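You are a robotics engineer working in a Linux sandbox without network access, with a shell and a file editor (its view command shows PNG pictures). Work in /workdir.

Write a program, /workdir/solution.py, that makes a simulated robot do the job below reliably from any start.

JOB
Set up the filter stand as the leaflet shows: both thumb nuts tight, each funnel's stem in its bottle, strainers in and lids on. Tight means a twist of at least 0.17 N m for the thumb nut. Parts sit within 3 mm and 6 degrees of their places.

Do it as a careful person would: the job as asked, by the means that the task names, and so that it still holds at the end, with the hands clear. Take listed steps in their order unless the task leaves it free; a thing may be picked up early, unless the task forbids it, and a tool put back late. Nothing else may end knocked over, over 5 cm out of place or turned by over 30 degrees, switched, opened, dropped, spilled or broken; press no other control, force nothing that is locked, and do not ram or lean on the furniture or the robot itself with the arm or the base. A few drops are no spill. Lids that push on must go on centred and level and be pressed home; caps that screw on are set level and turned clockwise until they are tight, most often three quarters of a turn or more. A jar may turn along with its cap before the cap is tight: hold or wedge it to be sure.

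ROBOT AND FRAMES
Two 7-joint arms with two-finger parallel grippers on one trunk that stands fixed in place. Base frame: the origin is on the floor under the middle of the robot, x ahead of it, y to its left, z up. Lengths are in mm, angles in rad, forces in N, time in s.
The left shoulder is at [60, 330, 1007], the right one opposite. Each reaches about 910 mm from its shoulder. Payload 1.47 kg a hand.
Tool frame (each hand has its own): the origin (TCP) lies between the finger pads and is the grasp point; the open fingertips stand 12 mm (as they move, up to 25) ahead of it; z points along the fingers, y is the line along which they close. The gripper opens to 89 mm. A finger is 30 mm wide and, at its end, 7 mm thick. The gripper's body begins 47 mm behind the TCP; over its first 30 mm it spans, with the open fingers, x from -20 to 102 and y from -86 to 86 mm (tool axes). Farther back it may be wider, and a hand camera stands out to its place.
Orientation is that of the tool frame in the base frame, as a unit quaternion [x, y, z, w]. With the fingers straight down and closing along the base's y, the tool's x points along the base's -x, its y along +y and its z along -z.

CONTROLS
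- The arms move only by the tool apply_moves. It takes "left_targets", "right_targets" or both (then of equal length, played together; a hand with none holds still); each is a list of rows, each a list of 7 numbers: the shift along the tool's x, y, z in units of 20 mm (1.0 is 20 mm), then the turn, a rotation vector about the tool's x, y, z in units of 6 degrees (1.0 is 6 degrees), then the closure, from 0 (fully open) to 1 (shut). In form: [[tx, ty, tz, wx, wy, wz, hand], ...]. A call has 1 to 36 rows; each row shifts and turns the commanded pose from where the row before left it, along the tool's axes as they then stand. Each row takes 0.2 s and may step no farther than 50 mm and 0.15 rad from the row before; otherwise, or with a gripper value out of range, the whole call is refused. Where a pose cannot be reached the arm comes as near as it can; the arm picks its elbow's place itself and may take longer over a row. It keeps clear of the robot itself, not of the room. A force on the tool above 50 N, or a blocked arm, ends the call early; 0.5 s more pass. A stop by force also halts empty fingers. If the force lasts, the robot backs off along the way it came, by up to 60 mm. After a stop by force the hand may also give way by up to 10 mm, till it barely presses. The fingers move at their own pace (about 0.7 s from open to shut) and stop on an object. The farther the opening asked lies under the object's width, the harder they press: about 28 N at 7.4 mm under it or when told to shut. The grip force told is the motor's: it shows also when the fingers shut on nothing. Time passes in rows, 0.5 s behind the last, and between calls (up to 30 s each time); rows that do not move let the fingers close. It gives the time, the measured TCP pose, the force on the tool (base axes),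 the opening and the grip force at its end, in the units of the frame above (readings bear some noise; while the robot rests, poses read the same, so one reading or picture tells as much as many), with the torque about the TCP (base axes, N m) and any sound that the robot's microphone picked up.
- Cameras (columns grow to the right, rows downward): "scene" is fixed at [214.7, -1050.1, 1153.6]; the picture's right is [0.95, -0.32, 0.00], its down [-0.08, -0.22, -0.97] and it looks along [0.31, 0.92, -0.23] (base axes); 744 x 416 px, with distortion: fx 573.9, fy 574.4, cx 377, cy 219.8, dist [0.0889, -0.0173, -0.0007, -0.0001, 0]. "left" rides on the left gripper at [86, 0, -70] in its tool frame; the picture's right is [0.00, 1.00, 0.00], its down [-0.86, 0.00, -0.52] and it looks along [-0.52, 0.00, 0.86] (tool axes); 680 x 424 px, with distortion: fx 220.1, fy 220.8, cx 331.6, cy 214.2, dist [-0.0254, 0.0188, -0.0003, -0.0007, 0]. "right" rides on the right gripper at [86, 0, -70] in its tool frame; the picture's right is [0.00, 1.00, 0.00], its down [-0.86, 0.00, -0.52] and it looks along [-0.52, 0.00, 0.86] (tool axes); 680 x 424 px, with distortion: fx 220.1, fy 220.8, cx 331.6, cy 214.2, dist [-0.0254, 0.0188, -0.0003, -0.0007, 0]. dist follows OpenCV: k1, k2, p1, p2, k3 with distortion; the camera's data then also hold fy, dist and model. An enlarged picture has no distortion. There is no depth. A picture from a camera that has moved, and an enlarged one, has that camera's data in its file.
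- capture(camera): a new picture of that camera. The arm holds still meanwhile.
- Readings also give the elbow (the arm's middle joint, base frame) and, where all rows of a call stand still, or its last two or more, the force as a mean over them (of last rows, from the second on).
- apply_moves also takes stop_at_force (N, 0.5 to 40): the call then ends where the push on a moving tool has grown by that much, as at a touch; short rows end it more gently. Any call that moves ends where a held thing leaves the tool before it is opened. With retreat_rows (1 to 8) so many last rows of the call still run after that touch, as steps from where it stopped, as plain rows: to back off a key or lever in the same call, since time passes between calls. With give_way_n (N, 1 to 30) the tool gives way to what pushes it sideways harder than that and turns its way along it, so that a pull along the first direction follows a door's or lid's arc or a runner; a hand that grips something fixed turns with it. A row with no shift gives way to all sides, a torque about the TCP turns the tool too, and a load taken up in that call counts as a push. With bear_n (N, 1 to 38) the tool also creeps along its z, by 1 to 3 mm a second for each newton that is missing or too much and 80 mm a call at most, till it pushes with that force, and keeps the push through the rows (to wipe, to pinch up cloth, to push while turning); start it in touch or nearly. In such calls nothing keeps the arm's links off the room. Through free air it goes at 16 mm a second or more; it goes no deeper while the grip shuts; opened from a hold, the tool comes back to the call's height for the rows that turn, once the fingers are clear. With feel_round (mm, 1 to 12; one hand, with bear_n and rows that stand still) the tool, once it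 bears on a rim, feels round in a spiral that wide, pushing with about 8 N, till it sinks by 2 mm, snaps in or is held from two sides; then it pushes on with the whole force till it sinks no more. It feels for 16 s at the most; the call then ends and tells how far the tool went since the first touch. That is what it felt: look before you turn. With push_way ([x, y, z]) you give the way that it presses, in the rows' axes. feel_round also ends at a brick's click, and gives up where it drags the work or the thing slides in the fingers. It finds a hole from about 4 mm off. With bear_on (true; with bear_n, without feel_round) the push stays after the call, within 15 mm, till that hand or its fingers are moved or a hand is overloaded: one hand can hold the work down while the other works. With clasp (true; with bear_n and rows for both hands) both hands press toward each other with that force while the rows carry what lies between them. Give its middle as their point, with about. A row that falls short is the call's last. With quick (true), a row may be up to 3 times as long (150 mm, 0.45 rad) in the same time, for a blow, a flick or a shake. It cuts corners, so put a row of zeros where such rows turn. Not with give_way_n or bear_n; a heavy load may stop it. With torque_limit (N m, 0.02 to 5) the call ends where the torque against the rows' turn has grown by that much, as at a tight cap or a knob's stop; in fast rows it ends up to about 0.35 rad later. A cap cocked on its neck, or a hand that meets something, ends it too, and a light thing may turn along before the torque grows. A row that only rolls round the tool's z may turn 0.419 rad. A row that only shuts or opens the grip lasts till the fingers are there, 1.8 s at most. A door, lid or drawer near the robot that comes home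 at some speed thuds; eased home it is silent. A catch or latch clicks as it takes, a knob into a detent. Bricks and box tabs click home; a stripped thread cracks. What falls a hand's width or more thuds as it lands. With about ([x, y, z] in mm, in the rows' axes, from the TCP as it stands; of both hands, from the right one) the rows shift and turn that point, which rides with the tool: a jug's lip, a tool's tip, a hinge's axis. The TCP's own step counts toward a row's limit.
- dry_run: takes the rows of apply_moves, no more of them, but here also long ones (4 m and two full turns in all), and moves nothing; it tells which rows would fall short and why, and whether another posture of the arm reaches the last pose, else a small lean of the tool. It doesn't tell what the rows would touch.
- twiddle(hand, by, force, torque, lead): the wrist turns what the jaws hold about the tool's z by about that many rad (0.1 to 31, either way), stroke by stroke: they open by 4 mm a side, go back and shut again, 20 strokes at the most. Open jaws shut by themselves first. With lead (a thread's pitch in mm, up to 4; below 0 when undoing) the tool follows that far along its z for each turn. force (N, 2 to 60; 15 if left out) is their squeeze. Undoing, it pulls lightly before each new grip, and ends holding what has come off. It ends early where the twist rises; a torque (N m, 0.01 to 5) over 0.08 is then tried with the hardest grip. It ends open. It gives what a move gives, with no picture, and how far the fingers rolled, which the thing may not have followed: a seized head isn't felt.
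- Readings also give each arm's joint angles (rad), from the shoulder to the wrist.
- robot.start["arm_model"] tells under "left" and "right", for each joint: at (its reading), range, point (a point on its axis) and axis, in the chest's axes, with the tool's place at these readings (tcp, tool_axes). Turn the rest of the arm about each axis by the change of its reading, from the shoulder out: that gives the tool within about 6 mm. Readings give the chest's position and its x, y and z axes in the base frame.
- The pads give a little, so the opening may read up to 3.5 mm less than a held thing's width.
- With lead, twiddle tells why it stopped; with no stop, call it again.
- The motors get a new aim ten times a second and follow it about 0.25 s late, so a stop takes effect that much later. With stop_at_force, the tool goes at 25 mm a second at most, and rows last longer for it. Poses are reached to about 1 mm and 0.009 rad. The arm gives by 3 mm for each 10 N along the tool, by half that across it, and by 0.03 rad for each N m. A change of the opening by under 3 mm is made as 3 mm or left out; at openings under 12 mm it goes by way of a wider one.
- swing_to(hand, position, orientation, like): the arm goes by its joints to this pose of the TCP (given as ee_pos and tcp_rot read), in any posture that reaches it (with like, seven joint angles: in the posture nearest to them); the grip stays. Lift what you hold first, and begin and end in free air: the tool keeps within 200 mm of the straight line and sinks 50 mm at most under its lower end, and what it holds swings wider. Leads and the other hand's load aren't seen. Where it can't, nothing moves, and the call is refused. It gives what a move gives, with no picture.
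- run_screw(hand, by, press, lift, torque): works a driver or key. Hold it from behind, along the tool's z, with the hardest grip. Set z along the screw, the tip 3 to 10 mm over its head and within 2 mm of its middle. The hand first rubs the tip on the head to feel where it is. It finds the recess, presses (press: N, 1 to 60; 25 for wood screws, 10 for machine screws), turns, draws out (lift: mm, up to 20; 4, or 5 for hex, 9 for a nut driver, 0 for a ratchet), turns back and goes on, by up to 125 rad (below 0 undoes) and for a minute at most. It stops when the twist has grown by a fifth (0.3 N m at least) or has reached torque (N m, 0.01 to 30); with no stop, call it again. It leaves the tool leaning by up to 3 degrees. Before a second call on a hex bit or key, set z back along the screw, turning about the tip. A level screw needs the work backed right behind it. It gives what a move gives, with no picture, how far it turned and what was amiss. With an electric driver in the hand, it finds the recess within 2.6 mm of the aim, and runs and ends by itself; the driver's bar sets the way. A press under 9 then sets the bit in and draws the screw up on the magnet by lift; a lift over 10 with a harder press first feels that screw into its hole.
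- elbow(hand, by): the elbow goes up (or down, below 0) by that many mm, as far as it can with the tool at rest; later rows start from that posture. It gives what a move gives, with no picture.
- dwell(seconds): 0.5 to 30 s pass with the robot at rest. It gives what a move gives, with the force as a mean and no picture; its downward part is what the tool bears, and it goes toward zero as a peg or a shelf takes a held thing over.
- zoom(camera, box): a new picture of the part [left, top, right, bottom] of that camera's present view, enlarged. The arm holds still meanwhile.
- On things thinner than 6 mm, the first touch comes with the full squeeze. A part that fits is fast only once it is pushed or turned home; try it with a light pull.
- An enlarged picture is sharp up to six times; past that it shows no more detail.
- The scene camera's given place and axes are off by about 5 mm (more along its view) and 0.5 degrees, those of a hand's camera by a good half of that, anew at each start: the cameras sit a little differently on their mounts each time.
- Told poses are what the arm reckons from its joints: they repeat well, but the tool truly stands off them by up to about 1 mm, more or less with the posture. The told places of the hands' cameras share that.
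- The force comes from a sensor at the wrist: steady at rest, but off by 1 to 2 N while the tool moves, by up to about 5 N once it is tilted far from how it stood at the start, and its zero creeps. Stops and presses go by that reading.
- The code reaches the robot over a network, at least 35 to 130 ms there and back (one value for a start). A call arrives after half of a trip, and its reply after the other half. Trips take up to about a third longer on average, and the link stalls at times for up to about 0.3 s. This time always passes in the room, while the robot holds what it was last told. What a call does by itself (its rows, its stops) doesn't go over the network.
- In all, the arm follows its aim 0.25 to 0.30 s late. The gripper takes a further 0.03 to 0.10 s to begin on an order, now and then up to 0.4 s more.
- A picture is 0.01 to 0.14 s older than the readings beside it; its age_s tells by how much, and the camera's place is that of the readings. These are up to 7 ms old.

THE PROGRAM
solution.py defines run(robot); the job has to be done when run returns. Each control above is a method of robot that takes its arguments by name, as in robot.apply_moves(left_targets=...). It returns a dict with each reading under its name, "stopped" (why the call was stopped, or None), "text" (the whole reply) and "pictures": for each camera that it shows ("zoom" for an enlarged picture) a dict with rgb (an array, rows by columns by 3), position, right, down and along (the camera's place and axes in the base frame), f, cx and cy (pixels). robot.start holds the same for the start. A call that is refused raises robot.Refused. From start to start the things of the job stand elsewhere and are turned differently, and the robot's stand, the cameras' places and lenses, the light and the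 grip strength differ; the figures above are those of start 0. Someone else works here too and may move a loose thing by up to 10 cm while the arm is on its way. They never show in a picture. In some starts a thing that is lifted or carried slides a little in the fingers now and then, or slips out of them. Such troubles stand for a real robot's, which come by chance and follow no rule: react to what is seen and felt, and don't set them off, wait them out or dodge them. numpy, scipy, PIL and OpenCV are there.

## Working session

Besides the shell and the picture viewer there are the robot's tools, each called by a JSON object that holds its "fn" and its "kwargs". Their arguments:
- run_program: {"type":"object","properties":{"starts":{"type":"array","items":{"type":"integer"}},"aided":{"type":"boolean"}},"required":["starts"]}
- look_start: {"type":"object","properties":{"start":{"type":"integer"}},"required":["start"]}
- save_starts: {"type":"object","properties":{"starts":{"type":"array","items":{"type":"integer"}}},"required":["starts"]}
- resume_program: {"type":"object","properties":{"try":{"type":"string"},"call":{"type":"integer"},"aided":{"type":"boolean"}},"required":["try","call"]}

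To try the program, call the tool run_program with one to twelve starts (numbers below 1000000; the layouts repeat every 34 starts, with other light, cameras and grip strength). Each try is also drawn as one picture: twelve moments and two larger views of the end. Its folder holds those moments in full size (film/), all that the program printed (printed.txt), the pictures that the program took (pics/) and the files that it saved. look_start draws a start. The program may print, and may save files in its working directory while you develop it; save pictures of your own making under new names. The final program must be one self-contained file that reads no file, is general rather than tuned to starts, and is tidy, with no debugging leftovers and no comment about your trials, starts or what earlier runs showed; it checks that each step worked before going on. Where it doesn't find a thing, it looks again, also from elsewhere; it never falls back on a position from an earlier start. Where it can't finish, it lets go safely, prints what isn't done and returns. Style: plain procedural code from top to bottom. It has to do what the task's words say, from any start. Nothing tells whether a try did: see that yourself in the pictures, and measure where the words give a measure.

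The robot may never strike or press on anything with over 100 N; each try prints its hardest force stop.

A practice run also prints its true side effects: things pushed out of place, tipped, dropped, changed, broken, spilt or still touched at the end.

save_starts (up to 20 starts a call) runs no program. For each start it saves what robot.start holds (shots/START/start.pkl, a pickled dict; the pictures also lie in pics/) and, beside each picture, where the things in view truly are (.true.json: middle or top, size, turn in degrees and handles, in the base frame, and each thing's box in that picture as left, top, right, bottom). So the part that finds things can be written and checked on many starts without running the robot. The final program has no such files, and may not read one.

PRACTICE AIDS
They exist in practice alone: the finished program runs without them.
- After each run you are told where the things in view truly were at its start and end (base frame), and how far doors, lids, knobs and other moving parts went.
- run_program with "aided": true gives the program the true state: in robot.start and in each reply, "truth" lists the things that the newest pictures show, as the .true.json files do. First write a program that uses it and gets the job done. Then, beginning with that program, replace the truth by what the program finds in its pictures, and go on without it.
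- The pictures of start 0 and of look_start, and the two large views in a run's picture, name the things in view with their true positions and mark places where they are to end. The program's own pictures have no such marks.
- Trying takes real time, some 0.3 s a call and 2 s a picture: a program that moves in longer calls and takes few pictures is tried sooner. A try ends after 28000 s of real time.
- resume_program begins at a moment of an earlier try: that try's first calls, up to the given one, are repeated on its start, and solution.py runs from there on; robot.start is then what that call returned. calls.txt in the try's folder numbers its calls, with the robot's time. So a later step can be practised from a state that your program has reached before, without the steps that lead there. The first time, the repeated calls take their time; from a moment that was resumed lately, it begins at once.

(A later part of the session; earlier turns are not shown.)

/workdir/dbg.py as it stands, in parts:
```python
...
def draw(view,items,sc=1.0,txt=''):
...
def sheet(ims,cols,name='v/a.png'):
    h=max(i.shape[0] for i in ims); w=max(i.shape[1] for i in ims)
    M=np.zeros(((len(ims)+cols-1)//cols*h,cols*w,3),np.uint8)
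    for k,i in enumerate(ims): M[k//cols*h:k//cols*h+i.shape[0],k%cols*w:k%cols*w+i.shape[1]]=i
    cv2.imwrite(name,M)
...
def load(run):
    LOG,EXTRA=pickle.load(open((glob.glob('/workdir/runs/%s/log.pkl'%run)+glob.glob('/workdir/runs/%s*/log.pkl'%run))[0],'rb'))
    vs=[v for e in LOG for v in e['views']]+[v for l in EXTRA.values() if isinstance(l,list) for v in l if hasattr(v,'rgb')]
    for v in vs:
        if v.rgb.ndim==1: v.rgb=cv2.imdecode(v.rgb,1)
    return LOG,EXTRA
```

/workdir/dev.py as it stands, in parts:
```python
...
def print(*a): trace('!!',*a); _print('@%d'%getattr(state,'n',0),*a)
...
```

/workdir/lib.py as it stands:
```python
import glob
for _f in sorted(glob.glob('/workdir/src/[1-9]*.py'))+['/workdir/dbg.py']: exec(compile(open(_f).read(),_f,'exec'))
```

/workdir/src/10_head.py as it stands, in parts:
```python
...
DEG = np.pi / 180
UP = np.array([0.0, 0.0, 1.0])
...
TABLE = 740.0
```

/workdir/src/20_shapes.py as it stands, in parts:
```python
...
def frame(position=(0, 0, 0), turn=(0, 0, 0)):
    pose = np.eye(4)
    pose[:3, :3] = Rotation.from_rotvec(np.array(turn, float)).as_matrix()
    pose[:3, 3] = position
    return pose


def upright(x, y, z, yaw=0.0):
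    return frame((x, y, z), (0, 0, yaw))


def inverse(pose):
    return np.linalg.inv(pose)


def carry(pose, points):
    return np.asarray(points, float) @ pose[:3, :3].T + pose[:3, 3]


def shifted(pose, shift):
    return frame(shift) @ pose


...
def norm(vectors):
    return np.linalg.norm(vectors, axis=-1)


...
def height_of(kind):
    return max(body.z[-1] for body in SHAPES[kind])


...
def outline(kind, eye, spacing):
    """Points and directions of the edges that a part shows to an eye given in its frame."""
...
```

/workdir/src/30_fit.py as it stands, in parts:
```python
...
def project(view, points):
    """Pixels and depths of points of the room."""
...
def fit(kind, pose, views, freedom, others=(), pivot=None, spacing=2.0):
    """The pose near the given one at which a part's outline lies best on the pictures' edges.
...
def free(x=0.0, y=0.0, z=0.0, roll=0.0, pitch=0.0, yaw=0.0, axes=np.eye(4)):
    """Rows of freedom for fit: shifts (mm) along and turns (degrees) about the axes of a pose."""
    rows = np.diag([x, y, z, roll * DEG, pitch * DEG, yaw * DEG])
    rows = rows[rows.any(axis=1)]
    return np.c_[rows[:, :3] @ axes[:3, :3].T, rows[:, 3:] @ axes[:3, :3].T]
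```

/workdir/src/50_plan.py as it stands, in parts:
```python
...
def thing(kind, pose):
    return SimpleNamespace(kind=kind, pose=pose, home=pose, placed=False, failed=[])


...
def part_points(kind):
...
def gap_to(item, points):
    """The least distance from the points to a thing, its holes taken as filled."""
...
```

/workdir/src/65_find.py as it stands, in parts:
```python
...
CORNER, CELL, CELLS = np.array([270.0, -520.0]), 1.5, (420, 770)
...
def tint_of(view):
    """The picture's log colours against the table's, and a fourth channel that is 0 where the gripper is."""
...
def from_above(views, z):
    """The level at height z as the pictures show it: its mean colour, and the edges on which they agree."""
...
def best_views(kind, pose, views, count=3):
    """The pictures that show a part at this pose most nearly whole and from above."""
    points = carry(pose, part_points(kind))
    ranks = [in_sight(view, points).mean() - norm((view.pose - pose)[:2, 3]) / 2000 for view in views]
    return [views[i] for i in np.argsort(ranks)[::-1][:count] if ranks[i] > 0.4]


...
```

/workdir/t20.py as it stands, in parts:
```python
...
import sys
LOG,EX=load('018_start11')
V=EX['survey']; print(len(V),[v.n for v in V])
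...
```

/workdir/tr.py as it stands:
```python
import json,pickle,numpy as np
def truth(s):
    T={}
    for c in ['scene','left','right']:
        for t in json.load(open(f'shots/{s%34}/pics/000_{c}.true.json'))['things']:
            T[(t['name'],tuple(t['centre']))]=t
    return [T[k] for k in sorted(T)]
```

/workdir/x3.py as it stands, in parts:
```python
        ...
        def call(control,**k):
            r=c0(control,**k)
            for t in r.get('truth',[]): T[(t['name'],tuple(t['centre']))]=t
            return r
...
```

View /workdir/v/a.png

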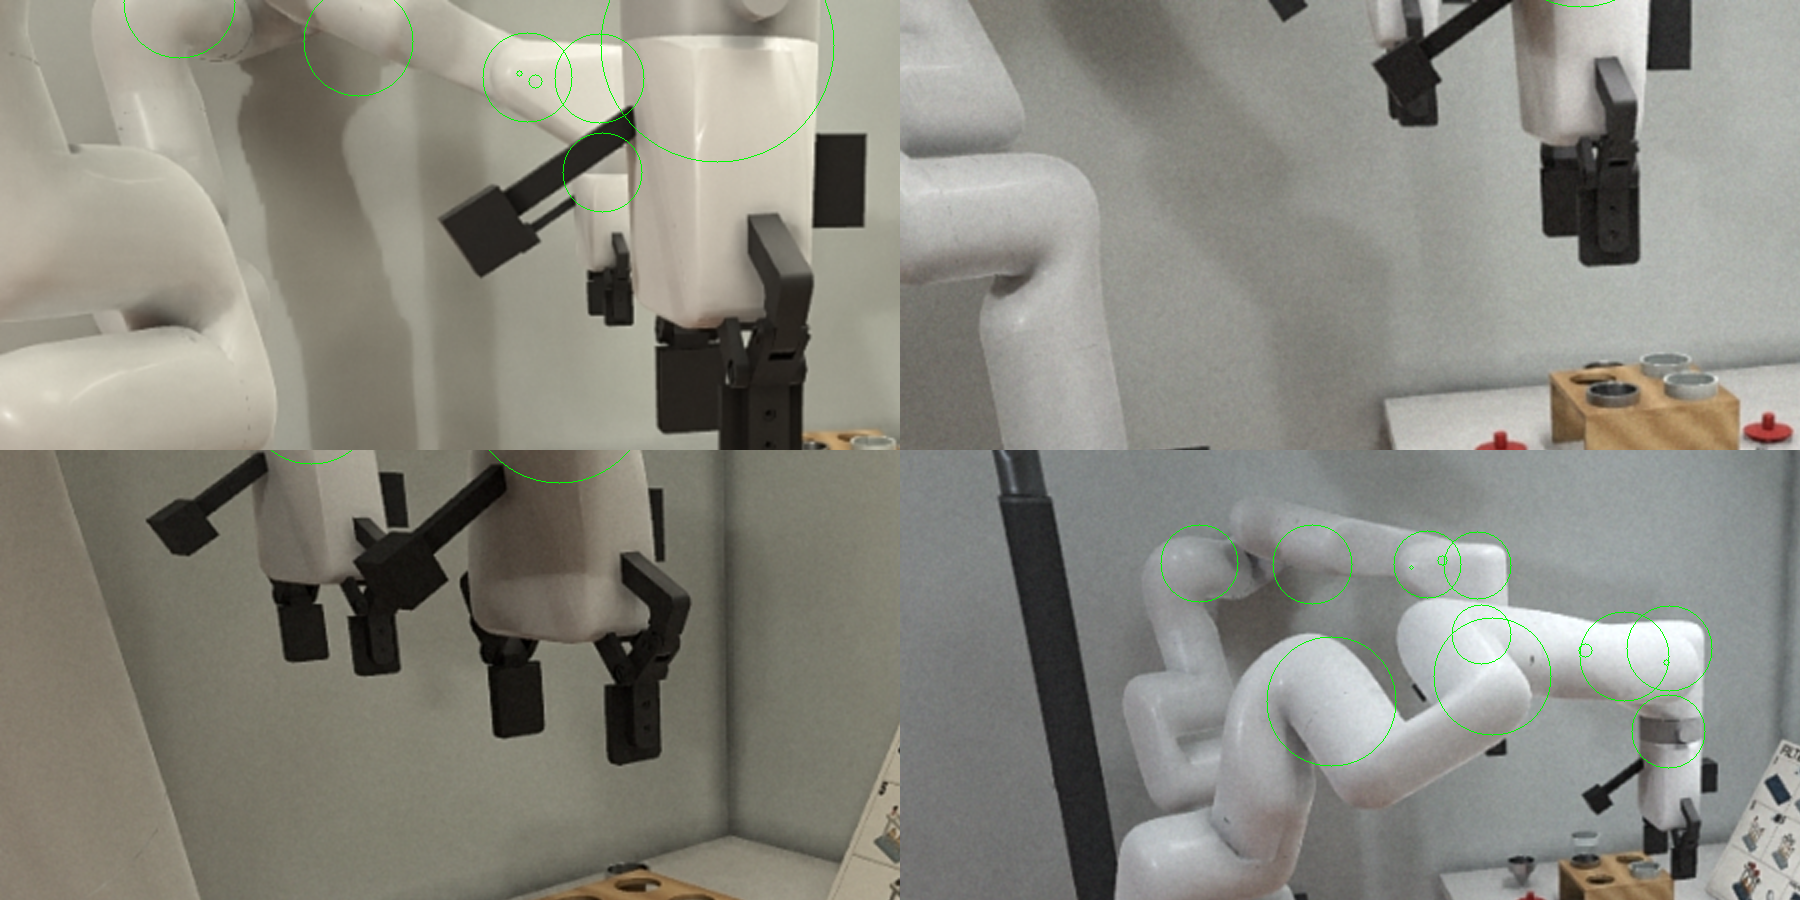

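```bash
cd /workdir
cat > t26.py <<'E'
from lib import *
import sys
NAMES={'filter stand base':'base','funnel bridge':'bridge','square post':'post','catch bottle':'bottle','plastic funnel':'funnel','cone strainer':'strainer','strainer lid':'lid','thumb nut':'nut','funnel rack':'rack'}
def resting(kind,x,y,z,lean,yaw):
    pose=frame(turn=yaw*UP)@frame(turn=(0,lean,0))@frame((0,0,-height_of(kind)/2))
    return shifted(pose,(x,y,z-carry(pose,part_points(kind))[:,2].min()))
def outline_spots(kind,lean,support,level):
    pose=resting(kind,0,0,support,lean,0)
    points,ways=outline(kind,carry(inverse(pose),(0,0,support+300)),4.0)
    points,ways=carry(pose,points),ways@pose[:3,:3].T
    places,normals=(points[:,0]+1j*points[:,1])/CELL,-(ways[:,0]+1j*ways[:,1])**2
    yaws=np.arange(0,360,360 if lean in(0,np.pi) else 4 if kind=='post' else 10)*DEG
    scores=np.zeros((len(yaws),*CELLS[::-1]),np.float32)
    for score,turn in zip(scores,np.exp(1j*yaws)):
        for place,normal,z in zip(places*turn,normals*turn**2,points[:,2]):
            row,column=70+round(place.imag),70+round(place.real)
            w=np.s_[row:row+CELLS[1],column:column+CELLS[0]]
            re,im=level(6*round(z/6))
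            score+=re[w]*np.float32(normal.real)+im[w]*np.float32(normal.imag)
    score,best=scores.max(axis=0)/abs(normals).sum(),scores.argmax(axis=0)
    return [(score[r,c],resting(kind,*(CORNER+CELL*np.array([c,r])),support,lean,yaws[best[r,c]])) for r,c in zip(*np.nonzero((score==ndimage.maximum_filter(score,21))&(score>0.5*score.max())))]
LEANS={'bottle':(90,),'post':(90,),'funnel':(70.5,180),'strainer':(58,180),'lid':(138,)}
if __name__=='__main__':
  for r in sys.argv[1:]:
    LOG,EX=load(r); V=EX['lost']
    T=[(NAMES[t['name']],np.array(t['centre']),t['tilt']) for t in EX['truth'] if t['name'] in NAMES]
    @functools.cache
    def level(z):
        e=from_above(V,z)[1]; return [np.pad(cv2.GaussianBlur(c.copy(),(0,0),0.8),70) for c in (e.real,e.imag)]
    known=[o for o in EX['dropped'] if not o.dropped]
    print('==',r,[(k,c.astype(int).tolist(),t) for k,c,t in T if t>20])
    for kind in LEANS:
        if not any(k==kind and t>20 for k,c,t in T): continue
        t0=time.time(); spots=[(s,p,l) for l in LEANS[kind] for s,p in outline_spots(kind,l*DEG,TABLE,level)]
        out=[]
        for s,p,l in sorted(spots,key=lambda x:-x[0]):
            mid=carry(p,[(0,0,height_of(kind)/2)])
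            if min(gap_to(o,mid) for o in known)<3: continue
            q,sc,n=fit(kind,p,best_views(kind,p,V),free(4,4,yaw=6*(l<180)),known,carry(p,(0,0,height_of(kind)/2)),3.0)
            m=carry(q,(0,0,height_of(kind)/2))
            hit=[(k,t) for k,c,t in T if norm(c[:2]-m[:2])<12]
            out.append('%s(%d,%d)L%d %.2f/%.2f'%('*' if any(k==kind and abs(t-l)<15 for k,t in hit) else hit[0][0][:3] if hit else '',*m[:2],l,s,sc))
            if len(out)>=7: break
        print('  ',kind,'%.0fs'%(time.time()-t0),' '.join(out))
E
python3 t26.py 021_start24 021_start25 021_start26 022_start28 022_start29 022_start30 022_start23
```

```text
== 021_start24 [('funnel', [551, 549, 757], 71), ('strainer', [728, 362, 765], 180), ('funnel', [705, 511, 756], 70)]
   funnel 5s lid(464,314)L180 0.49/0.19 (701,51)L180 0.47/0.18 lid(739,227)L180 0.45/0.19 (491,98)L180 0.44/0.20 (631,43)L180 0.43/0.20 (464,164)L180 0.43/0.22 *(704,511)L70 0.36/0.35
   strainer 2s (466,165)L180 0.44/0.18 (490,95)L180 0.44/0.16 lid(739,226)L180 0.43/0.24 (836,55)L58 0.35/0.13 (843,-41)L58 0.34/0.18 (645,-412)L58 0.34/0.17 (891,30)L58 0.33/0.11
== 021_start25 [('funnel', [751, 36, 756], 70)]
   funnel 4s lid(471,346)L180 0.52/0.18 lid(480,244)L180 0.51/0.17 (485,-98)L180 0.45/0.19 *(752,39)L70 0.40/0.28 (498,-23)L180 0.39/0.15 (649,-77)L180 0.37/0.20 (651,0)L180 0.36/0.18
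== 021_start26 [('strainer', [565, 335, 755], 58)]
   strainer 4s (414,34)L180 0.44/0.15 (410,-35)L180 0.44/0.17 lid(413,246)L180 0.40/0.20 (790,-145)L58 0.35/0.18 (747,396)L58 0.35/0.15 (760,573)L58 0.35/0.31 (789,-107)L58 0.34/0.17
== 022_start28 [('funnel', [736, 183, 756], 70), ('strainer', [696, 601, 765], 180), ('post', [677, -69, 747], 90), ('bottle', [492, -101, 763], 90), ('funnel', [842, 401, 781], 180), ('strainer', [451, 464, 765], 180)]
   bottle 2s *(486,-99)L90 0.45/0.27 (479,-73)L90 0.40/0.26 (290,316)L90 0.39/0.19 (318,313)L90 0.38/0.17 (422,51)L90 0.34/0.11 (669,-353)L90 0.32/0.23 (346,316)L90 0.29/0.21
   post 3s (873,8)L90 0.55/0.28 (872,26)L90 0.55/0.26 (871,49)L90 0.55/0.26 *(672,-66)L90 0.52/0.41 (627,-395)L90 0.50/0.19 (668,-88)L90 0.44/0.29 (861,251)L90 0.42/0.25
   funnel 3s (474,59)L180 0.50/0.21 lid(532,403)L180 0.50/0.19 lid(530,284)L180 0.49/0.18 str(447,467)L180 0.48/0.28 (481,130)L180 0.47/0.42 (609,113)L180 0.46/0.19 (609,187)L180 0.46/0.17
   strainer 2s (477,59)L180 0.49/0.22 (481,131)L180 0.47/0.26 *(447,467)L180 0.46/0.30 lid(529,284)L180 0.46/0.25 (437,469)L58 0.38/0.19 (529,415)L58 0.35/0.14 (648,-405)L58 0.33/0.16
== 022_start29 [('post', [673, -7, 747], 90), ('bottle', [582, -188, 786], 50), ('funnel', [386, 523, 781], 180), ('funnel', [463, 193, 756], 70), ('strainer', [627, 415, 755], 58), ('lid', [493, 269, 755], 138)]
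   bottle 3s (816,-42)L90 0.40/0.27 (816,-68)L90 0.37/0.24 (815,-17)L90 0.37/0.22 (832,-100)L90 0.36/0.18 (814,5)L90 0.35/0.23 (614,-403)L90 0.31/0.12 (583,-170)L90 0.30/0.16
   post 3s (853,-41)L90 0.58/0.28 (853,-70)L90 0.57/0.26 (791,-60)L90 0.57/0.24 (816,585)L90 0.56/0.27 *(672,-7)L90 0.54/0.25 (762,585)L90 0.54/0.21 (733,585)L90 0.53/0.22
   funnel 3s lid(795,345)L180 0.51/0.14 lid(497,270)L180 0.50/0.15 *(463,191)L70 0.46/0.29 (434,74)L180 0.46/0.23 (411,7)L180 0.45/0.25 (763,-11)L70 0.43/0.33 (588,64)L180 0.41/0.21
   strainer 3s lid(496,269)L180 0.46/0.14 (595,-474)L58 0.35/0.11 (778,-53)L58 0.35/0.12 lid(484,271)L58 0.34/0.12 (775,1)L58 0.34/0.13 (778,-94)L58 0.33/0.12 (598,-371)L58 0.32/0.11
   lid 2s *(493,267)L138 0.66/0.37 (605,-476)L138 0.42/0.16 (588,-156)L138 0.39/0.16 (432,207)L138 0.37/0.12 (618,-389)L138 0.36/0.17
== 022_start30 [('post', [686, -255, 773], 90), ('funnel', [658, 417, 756], 70), ('strainer', [646, 284, 829], 92), ('bottle', [692, -121, 764], 90), ('funnel', [720, 74, 756], 71), ('strainer', [739, 306, 755], 58)]
   bottle 2s *(695,-122)L90 0.50/0.38 (672,-139)L90 0.39/0.18 (680,-456)L90 0.32/0.14 (369,346)L90 0.32/0.27 (340,420)L90 0.32/0.17 (359,417)L90 0.32/0.18 (346,278)L90 0.31/0.19
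   post 3s (814,537)L90 0.57/0.28 (762,537)L90 0.55/0.26 (850,-188)L90 0.53/0.21 (853,-152)L90 0.50/0.18 (480,537)L90 0.50/0.29 (554,537)L90 0.50/0.30 (526,537)L90 0.49/0.27
   funnel 3s (502,25)L180 0.50/0.31 lid(488,238)L180 0.50/0.16 lid(535,261)L180 0.50/0.17 (483,95)L180 0.49/0.41 *(657,415)L70 0.47/0.33 (627,42)L180 0.44/0.15 (634,-28)L180 0.41/0.18
   strainer 2s (503,26)L180 0.50/0.22 (482,92)L180 0.48/0.22 lid(488,237)L180 0.44/0.22 (576,-458)L58 0.34/0.11 (651,-439)L58 0.34/0.13 (659,-402)L58 0.34/0.09 (542,-457)L58 0.34/0.10
== 022_start23 [('post', [665, -170, 747], 90), ('bottle', [366, -247, 764], 90), ('funnel', [578, 306, 835], 71), ('strainer', [369, 431, 765], 180), ('funnel', [768, 234, 756], 71), ('strainer', [723, 213, 759], 69)]
   bottle 3s *(366,-244)L90 0.57/0.46 (393,-247)L90 0.42/0.28 (283,-345)L90 0.32/0.24 (772,-151)L90 0.32/0.20 (584,-436)L90 0.31/0.11 (561,-458)L90 0.30/0.13 (774,-205)L90 0.30/0.20
   post 3s (813,542)L90 0.59/0.30 (720,542)L90 0.57/0.31 (758,542)L90 0.57/0.30 (744,-198)L90 0.52/0.27 *(663,-168)L90 0.52/0.36 (524,542)L90 0.52/0.26 (811,-191)L90 0.48/0.30
   funnel 3s (396,-76)L180 0.45/0.23 (553,25)L180 0.44/0.19 str(369,433)L180 0.44/0.31 (552,-45)L180 0.44/0.22 (408,-5)L180 0.43/0.32 lid(396,367)L180 0.42/0.17 lid(378,188)L180 0.42/0.19
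   strainer 2s (394,-75)L180 0.43/0.22 (407,-4)L180 0.43/0.21 *(369,434)L180 0.42/0.39 lid(379,187)L180 0.38/0.22 (363,441)L58 0.38/0.26 (386,374)L58 0.36/0.14 (547,-421)L58 0.33/0.15
```

```bash
cd /workdir && cat > t27.py <<'E'
from t26 import *
import copy
def masked(view,things):
    tint=tint_of(view).copy(); mask=np.ones(tint.shape[:2],np.uint8)
    for item in things:
        pixels,depth=project(view,carry(item.pose,part_points(item.kind)))
        if depth.min()>30:
            hull=cv2.convexHull(pixels.astype(np.int32)); cv2.fillPoly(mask,[hull],0); cv2.polylines(mask,[hull],True,0,7)
    tint[...,3]*=mask
    return SimpleNamespace(**{**vars(view),'tint':tint})
BEF=int(sys.argv[1])
for r in sys.argv[2:]:
    LOG,EX=load(r); V=EX['lost']; B=EX['survey'][:16]
    for a,b in zip(V,B): b.pose=b.told@inverse(a.told)@a.pose
    T=[(NAMES[t['name']],np.array(t['centre']),t['tilt']) for t in EX['truth'] if t['name'] in NAMES]
    known=[o for o in EX['dropped'] if any(k==o.kind and t<20 and norm(c[:2]-o.pose[:2,3])<12 for k,c,t in T) or o.kind=='block']
    for k,c,t in T:
        if t<20 and k=='lid' and not any(o.kind=='lid' and norm(c[:2]-o.pose[:2,3])<12 for o in known): known.append(thing('lid',upright(*c[:2],TABLE)))
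    VM=[masked(v,known) for v in V]; BM=[masked(v,known) for v in B]
    @functools.cache
    def level(z):
        e=from_above(VM,z)[1]
        if BEF: e=e-from_above(BM,z)[1]
        return [np.pad(cv2.GaussianBlur(c.copy(),(0,0),0.8),70) for c in (e.real,e.imag)]
    print('==',r,[(k,c.astype(int).tolist(),t) for k,c,t in T if t>20])
    for kind in LEANS:
        if not any(k==kind and t>20 for k,c,t in T): continue
        t0=time.time(); spots=[(s,p,l) for l in LEANS[kind] for s,p in outline_spots(kind,l*DEG,TABLE,level)]
        out=[]
        for s,p,l in sorted(spots,key=lambda x:-x[0]):
            mid=carry(p,[(0,0,height_of(kind)/2)])
            if min(gap_to(o,mid) for o in known)<3: continue
            q,sc,n=fit(kind,p,best_views(kind,p,V),free(4,4,yaw=6*(l<180)),known,carry(p,(0,0,height_of(kind)/2)),3.0)
            m=carry(q,(0,0,height_of(kind)/2))
            hit=[(k,t) for k,c,t in T if norm(c[:2]-m[:2])<12]
            out.append('%s(%d,%d)L%d %.2f/%.2f'%('*' if any(k==kind and abs(t-l)<15 for k,t in hit) else hit[0][0][:3] if hit else '',*m[:2],l,s,sc))
            if len(out)>=5: break
        print('  ',kind,' '.join(out))
E
(python3 t27.py 1 021_start24 021_start25 021_start26 022_start28 > v/o1.txt &  python3 t27.py 1 022_start29 022_start30 022_start23 > v/o2.txt; wait); cat v/o1.txt v/o2.txt
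```

```text
== 021_start24 [('funnel', [551, 549, 757], 71), ('strainer', [728, 362, 765], 180), ('funnel', [705, 511, 756], 70)]
   funnel *(704,511)L70 0.38/0.35 (685,527)L180 0.34/0.10 (668,467)L70 0.31/0.11 (696,548)L70 0.30/0.10 (572,521)L70 0.27/0.07
   strainer (686,543)L58 0.35/0.11 (685,526)L180 0.32/0.09 (679,502)L58 0.32/0.09 (778,390)L58 0.27/0.03 (555,522)L58 0.27/0.06
== 021_start25 [('funnel', [751, 36, 756], 70)]
   funnel *(752,39)L70 0.41/0.28 (716,78)L70 0.32/0.14 (741,19)L180 0.25/0.10 (734,68)L180 0.24/0.08 (768,9)L70 0.24/0.06
== 021_start26 [('strainer', [565, 335, 755], 58)]
   strainer *(569,335)L58 0.30/0.08 (562,306)L58 0.30/0.07 (535,360)L58 0.29/0.09 str(571,343)L180 0.28/0.13 (498,334)L58 0.20/0.03
== 022_start28 [('funnel', [736, 183, 756], 70), ('strainer', [696, 601, 765], 180), ('post', [677, -69, 747], 90), ('bottle', [492, -101, 763], 90), ('funnel', [842, 401, 781], 180), ('strainer', [451, 464, 765], 180)]
   bottle *(486,-99)L90 0.40/0.27 (479,-73)L90 0.32/0.26 str(445,459)L90 0.25/0.10 fun(833,402)L90 0.24/0.13 (687,582)L90 0.21/0.08
   post *(672,-66)L90 0.51/0.41 (668,-88)L90 0.43/0.29
   funnel str(447,467)L180 0.48/0.28 *(732,185)L70 0.38/0.32 *(836,399)L180 0.38/0.19 str(691,599)L180 0.33/0.00 (426,481)L70 0.30/0.13
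   strainer *(447,467)L180 0.46/0.30 (437,469)L58 0.38/0.19 bot(495,-96)L58 0.35/0.12 fun(838,400)L180 0.33/0.22 (477,-102)L58 0.32/0.11
== 022_start29 [('post', [673, -7, 747], 90), ('bottle', [582, -188, 786], 50), ('funnel', [386, 523, 781], 180), ('funnel', [463, 193, 756], 70), ('strainer', [627, 415, 755], 58), ('lid', [493, 269, 755], 138)]
   bottle lid(503,270)L90 0.24/0.13 (583,-170)L90 0.23/0.16 bot(589,-192)L90 0.23/0.17 str(632,405)L90 0.20/0.11 (444,198)L90 0.17/0.08
   post *(672,-7)L90 0.55/0.25 (695,-13)L90 0.50/0.24
   funnel lid(497,270)L180 0.55/0.13 *(463,191)L70 0.46/0.29 (518,280)L70 0.32/0.10 (472,261)L70 0.31/0.12 str(634,411)L180 0.29/0.14
   strainer lid(496,270)L180 0.50/0.15 lid(485,271)L58 0.46/0.14 *(628,412)L58 0.37/0.25 (507,274)L58 0.34/0.12 (727,-39)L58 0.32/0.11
   lid *(493,267)L138 0.76/0.37
== 022_start30 [('post', [686, -255, 773], 90), ('funnel', [658, 417, 756], 70), ('strainer', [646, 284, 829], 92), ('bottle', [692, -121, 764], 90), ('funnel', [720, 74, 756], 71), ('strainer', [739, 306, 755], 58)]
   bottle *(695,-122)L90 0.49/0.38 (672,-139)L90 0.39/0.18 (630,424)L90 0.25/0.07
   post (682,406)L90 0.18/0.06 (641,466)L90 0.17/0.06 (453,264)L90 0.16/0.06 (718,-86)L90 0.16/0.14 (659,-281)L90 0.16/0.13
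   funnel *(657,415)L70 0.44/0.33 *(719,72)L70 0.40/0.23 (633,427)L180 0.40/0.10 (628,450)L70 0.30/0.10 (649,-237)L70 0.25/0.18
   strainer (634,425)L180 0.35/0.12 (623,431)L58 0.34/0.12 (702,83)L58 0.33/0.12 (660,-114)L58 0.26/0.13 (666,-261)L58 0.23/0.07
== 022_start23 [('post', [665, -170, 747], 90), ('bottle', [366, -247, 764], 90), ('funnel', [578, 306, 835], 71), ('strainer', [369, 431, 765], 180), ('funnel', [768, 234, 756], 71), ('strainer', [723, 213, 759], 69)]
   bottle *(366,-244)L90 0.59/0.46 (394,-247)L90 0.44/0.28
   post *(663,-168)L90 0.49/0.36 (654,-147)L90 0.43/0.34 (378,-216)L90 0.28/0.11
   funnel str(369,433)L180 0.44/0.31 (383,-264)L70 0.38/0.11 (386,-240)L180 0.33/0.08 (393,-172)L70 0.33/0.08 *(767,237)L70 0.33/0.34
   strainer *(369,434)L180 0.42/0.39 (386,-253)L58 0.38/0.10 (363,441)L58 0.38/0.26 (388,-209)L58 0.34/0.08 (385,-245)L180 0.29/0.09
```

```bash
cd /workdir && cat > t28.py <<'E'
from t26 import *
def crop(v,p,items,txt,R=45):
    uv,d=project(v,p[None]); r=int(R*v.fx/d[0]); u,w=uv[0].astype(int)
    sc=150/r; im=draw(v,items,sc); im=np.pad(im,((400,400),(400,400),(0,0))); U,W=int(u*sc)+400,int(w*sc)+400
    im=im[W-150:W+150,U-150:U+150].copy(); cv2.putText(im,txt,(3,14),0,0.45,(0,255,255),1); return im
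ims=[]
for r,kind,c,lean in (('021_start26','strainer',(565,335),58),('022_start29','strainer',(627,415),58),('022_start23','strainer',(723,213),69),('022_start28','funnel',(842,401),180),('018_start11','strainer',(729,-30),58)):
    LOG,EX=load(r); V=EX['lost'] if 'lost' in EX else EX['survey'][20:40]
    res=[]
    for yaw in np.arange(0,360,360 if lean==180 else 20)*DEG:
        p=resting(kind,*c,TABLE,lean*DEG,yaw); vs=best_views(kind,p,V)
        q,s,n=fit(kind,p,vs,free(4,4,yaw=10*(lean<180)),(),carry(p,(0,0,25)),3.0); res.append((s,yaw,q))
    res.sort(key=lambda x:-x[0]); print(r,[(round(s,2),round(y/DEG)) for s,y,q in res[:6]])
    q=res[0][2]; m=carry(q,(0,0,25))
    for v in vs[:2]: ims+=[crop(v,m,[],r),crop(v,m,[(kind,q)],'')]
sheet(ims,4)
E
python3 t28.py
```

```text
021_start26 [(np.float64(0.26), 20), (np.float64(0.25), 0), (np.float64(0.15), 340), (np.float64(0.13), 40), (np.float64(0.09), 120), (np.float64(0.09), 100)]
022_start29 [(np.float64(0.17), 300), (np.float64(0.17), 320), (np.float64(0.1), 280), (np.float64(0.09), 340), (np.float64(0.09), 100), (np.float64(0.09), 180)]
022_start23 [(np.float64(0.31), 200), (np.float64(0.28), 180), (np.float64(0.13), 40), (np.float64(0.12), 20), (np.float64(0.12), 160), (np.float64(0.12), 80)]
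022_start28 [(np.float64(0.39), 0)]
018_start11 [(np.float64(0.27), 40), (np.float64(0.2), 60), (np.float64(0.18), 20), (np.float64(0.12), 0), (np.float64(0.11), 140), (np.float64(0.1), 280)]
```

View /workdir/v/a.png

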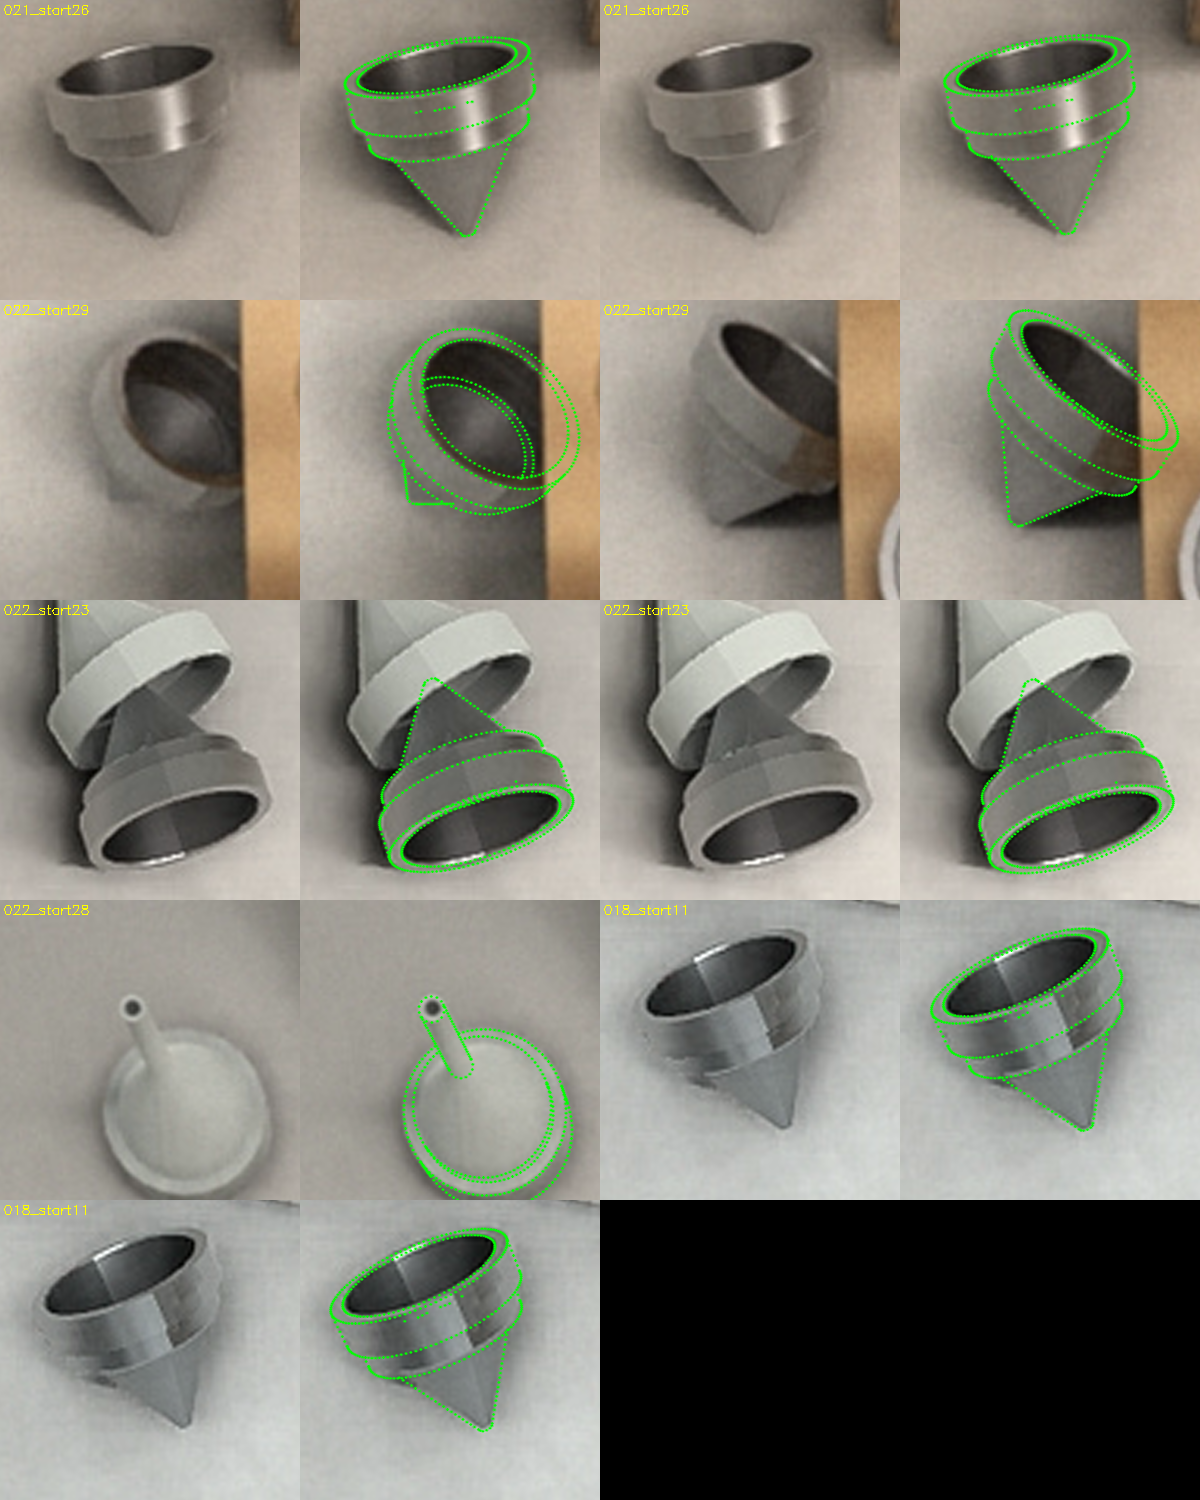

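```bash
cd /workdir && cp -r src src_v1 && cat t11.py ed.py; cat t13.py | head -30
```

```text
# offline grip planning on all layouts
exec(open('/workdir/lib.py').read())
from tr import truth
import sys
exec(open('dev.py').read().split('NAMES=')[1].split('_run=')[0].join(['NAMES=','']))
for s in eval(sys.argv[1]):
    begin(SimpleNamespace(start=pickle.load(open('shots/%d/start.pkl'%s,'rb'))))
    T=truth(s); T=T if isinstance(T,list) else list(T.values()); state.things=true_things(T)
    far=1 if all_of('base')[0].pose[0,0]>0 else -1; out=[]; t0=time.time()
    for kind in ("bottle", "post", "bridge", "nut", "funnel", "strainer", "lid"):
        for o in (1,-1)[:COUNTS[kind]]:
            try:
                side=o*far; seat=seat_of(kind,side); c=[i for i in all_of(kind) if not i.placed]
                part=min(c,key=lambda item: norm((item.pose - seat)[:2, 3])) if c else thing(kind,seat)
                if not c: state.things.append(part); out.append(kind[:2]+':?')
                else:
                    ch,pick,place=choose_grip(part,seat); out.append('%s:%s%d%s'%(kind[:2],ch[0][0],round(ch[1]/DEG),'/%d'%ch[2] if ch[2] else ''))
            except Trouble as e: out.append(kind+':FAIL')
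            part.pose=seat; part.placed=True; part.side=side
    print(s,*out,'%.0fs'%(time.time()-t0),flush=True)
def sub(f,a,b):
    s=open(f).read(); assert s.count(a)==1,(f,s.count(a),a); open(f,'w').write(s.replace(a,b))

def cut(f,a,b,new):
    s=open(f).read(); assert s.count(a)==1,(a,s.count(a)); i=s.index(a); j=s.index(b,i) if b else len(s); open(f,'w').write(s[:i]+new+s[j:])
# offline survey detection on logged runs
from lib import *
from tr import truth
import sys,re
exec('NAMES='+open('dev.py').read().split('NAMES=')[1].split('_run=')[0])
for run in sys.argv[1:]:
    LOG,EX=load(run); s=int(re.findall(r'start(\d+)',glob.glob('runs/%s*'%run)[0])[0])
    views=EX['survey'][:16]; T=true_things(truth(s)); things=[]; t0=time.time(); out=[]
    for kind in COUNTS:
        nuts=[i for i in things if i.kind=='nut']
        new=find_posts(nuts,views) if kind=='post' else find(kind,views,COUNTS[kind],things)
        things+=new; new=[n for n in new if n.kind!='block']
        if len(new)<COUNTS[kind]: out.append(kind+' MISSING')
        for n in new:
            c=[t for t in T if t.kind==kind]
            if c:
                d=min(((n.pose-t.pose)[:3,3] for t in c),key=norm)
                if norm(d[:2])>5 or (abs(d[2])>2.5 and kind!='bridge'): out.append('%s %s'%(kind,d.round(0)))
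    print(run,out,'%.0fs'%(time.time()-t0))
```

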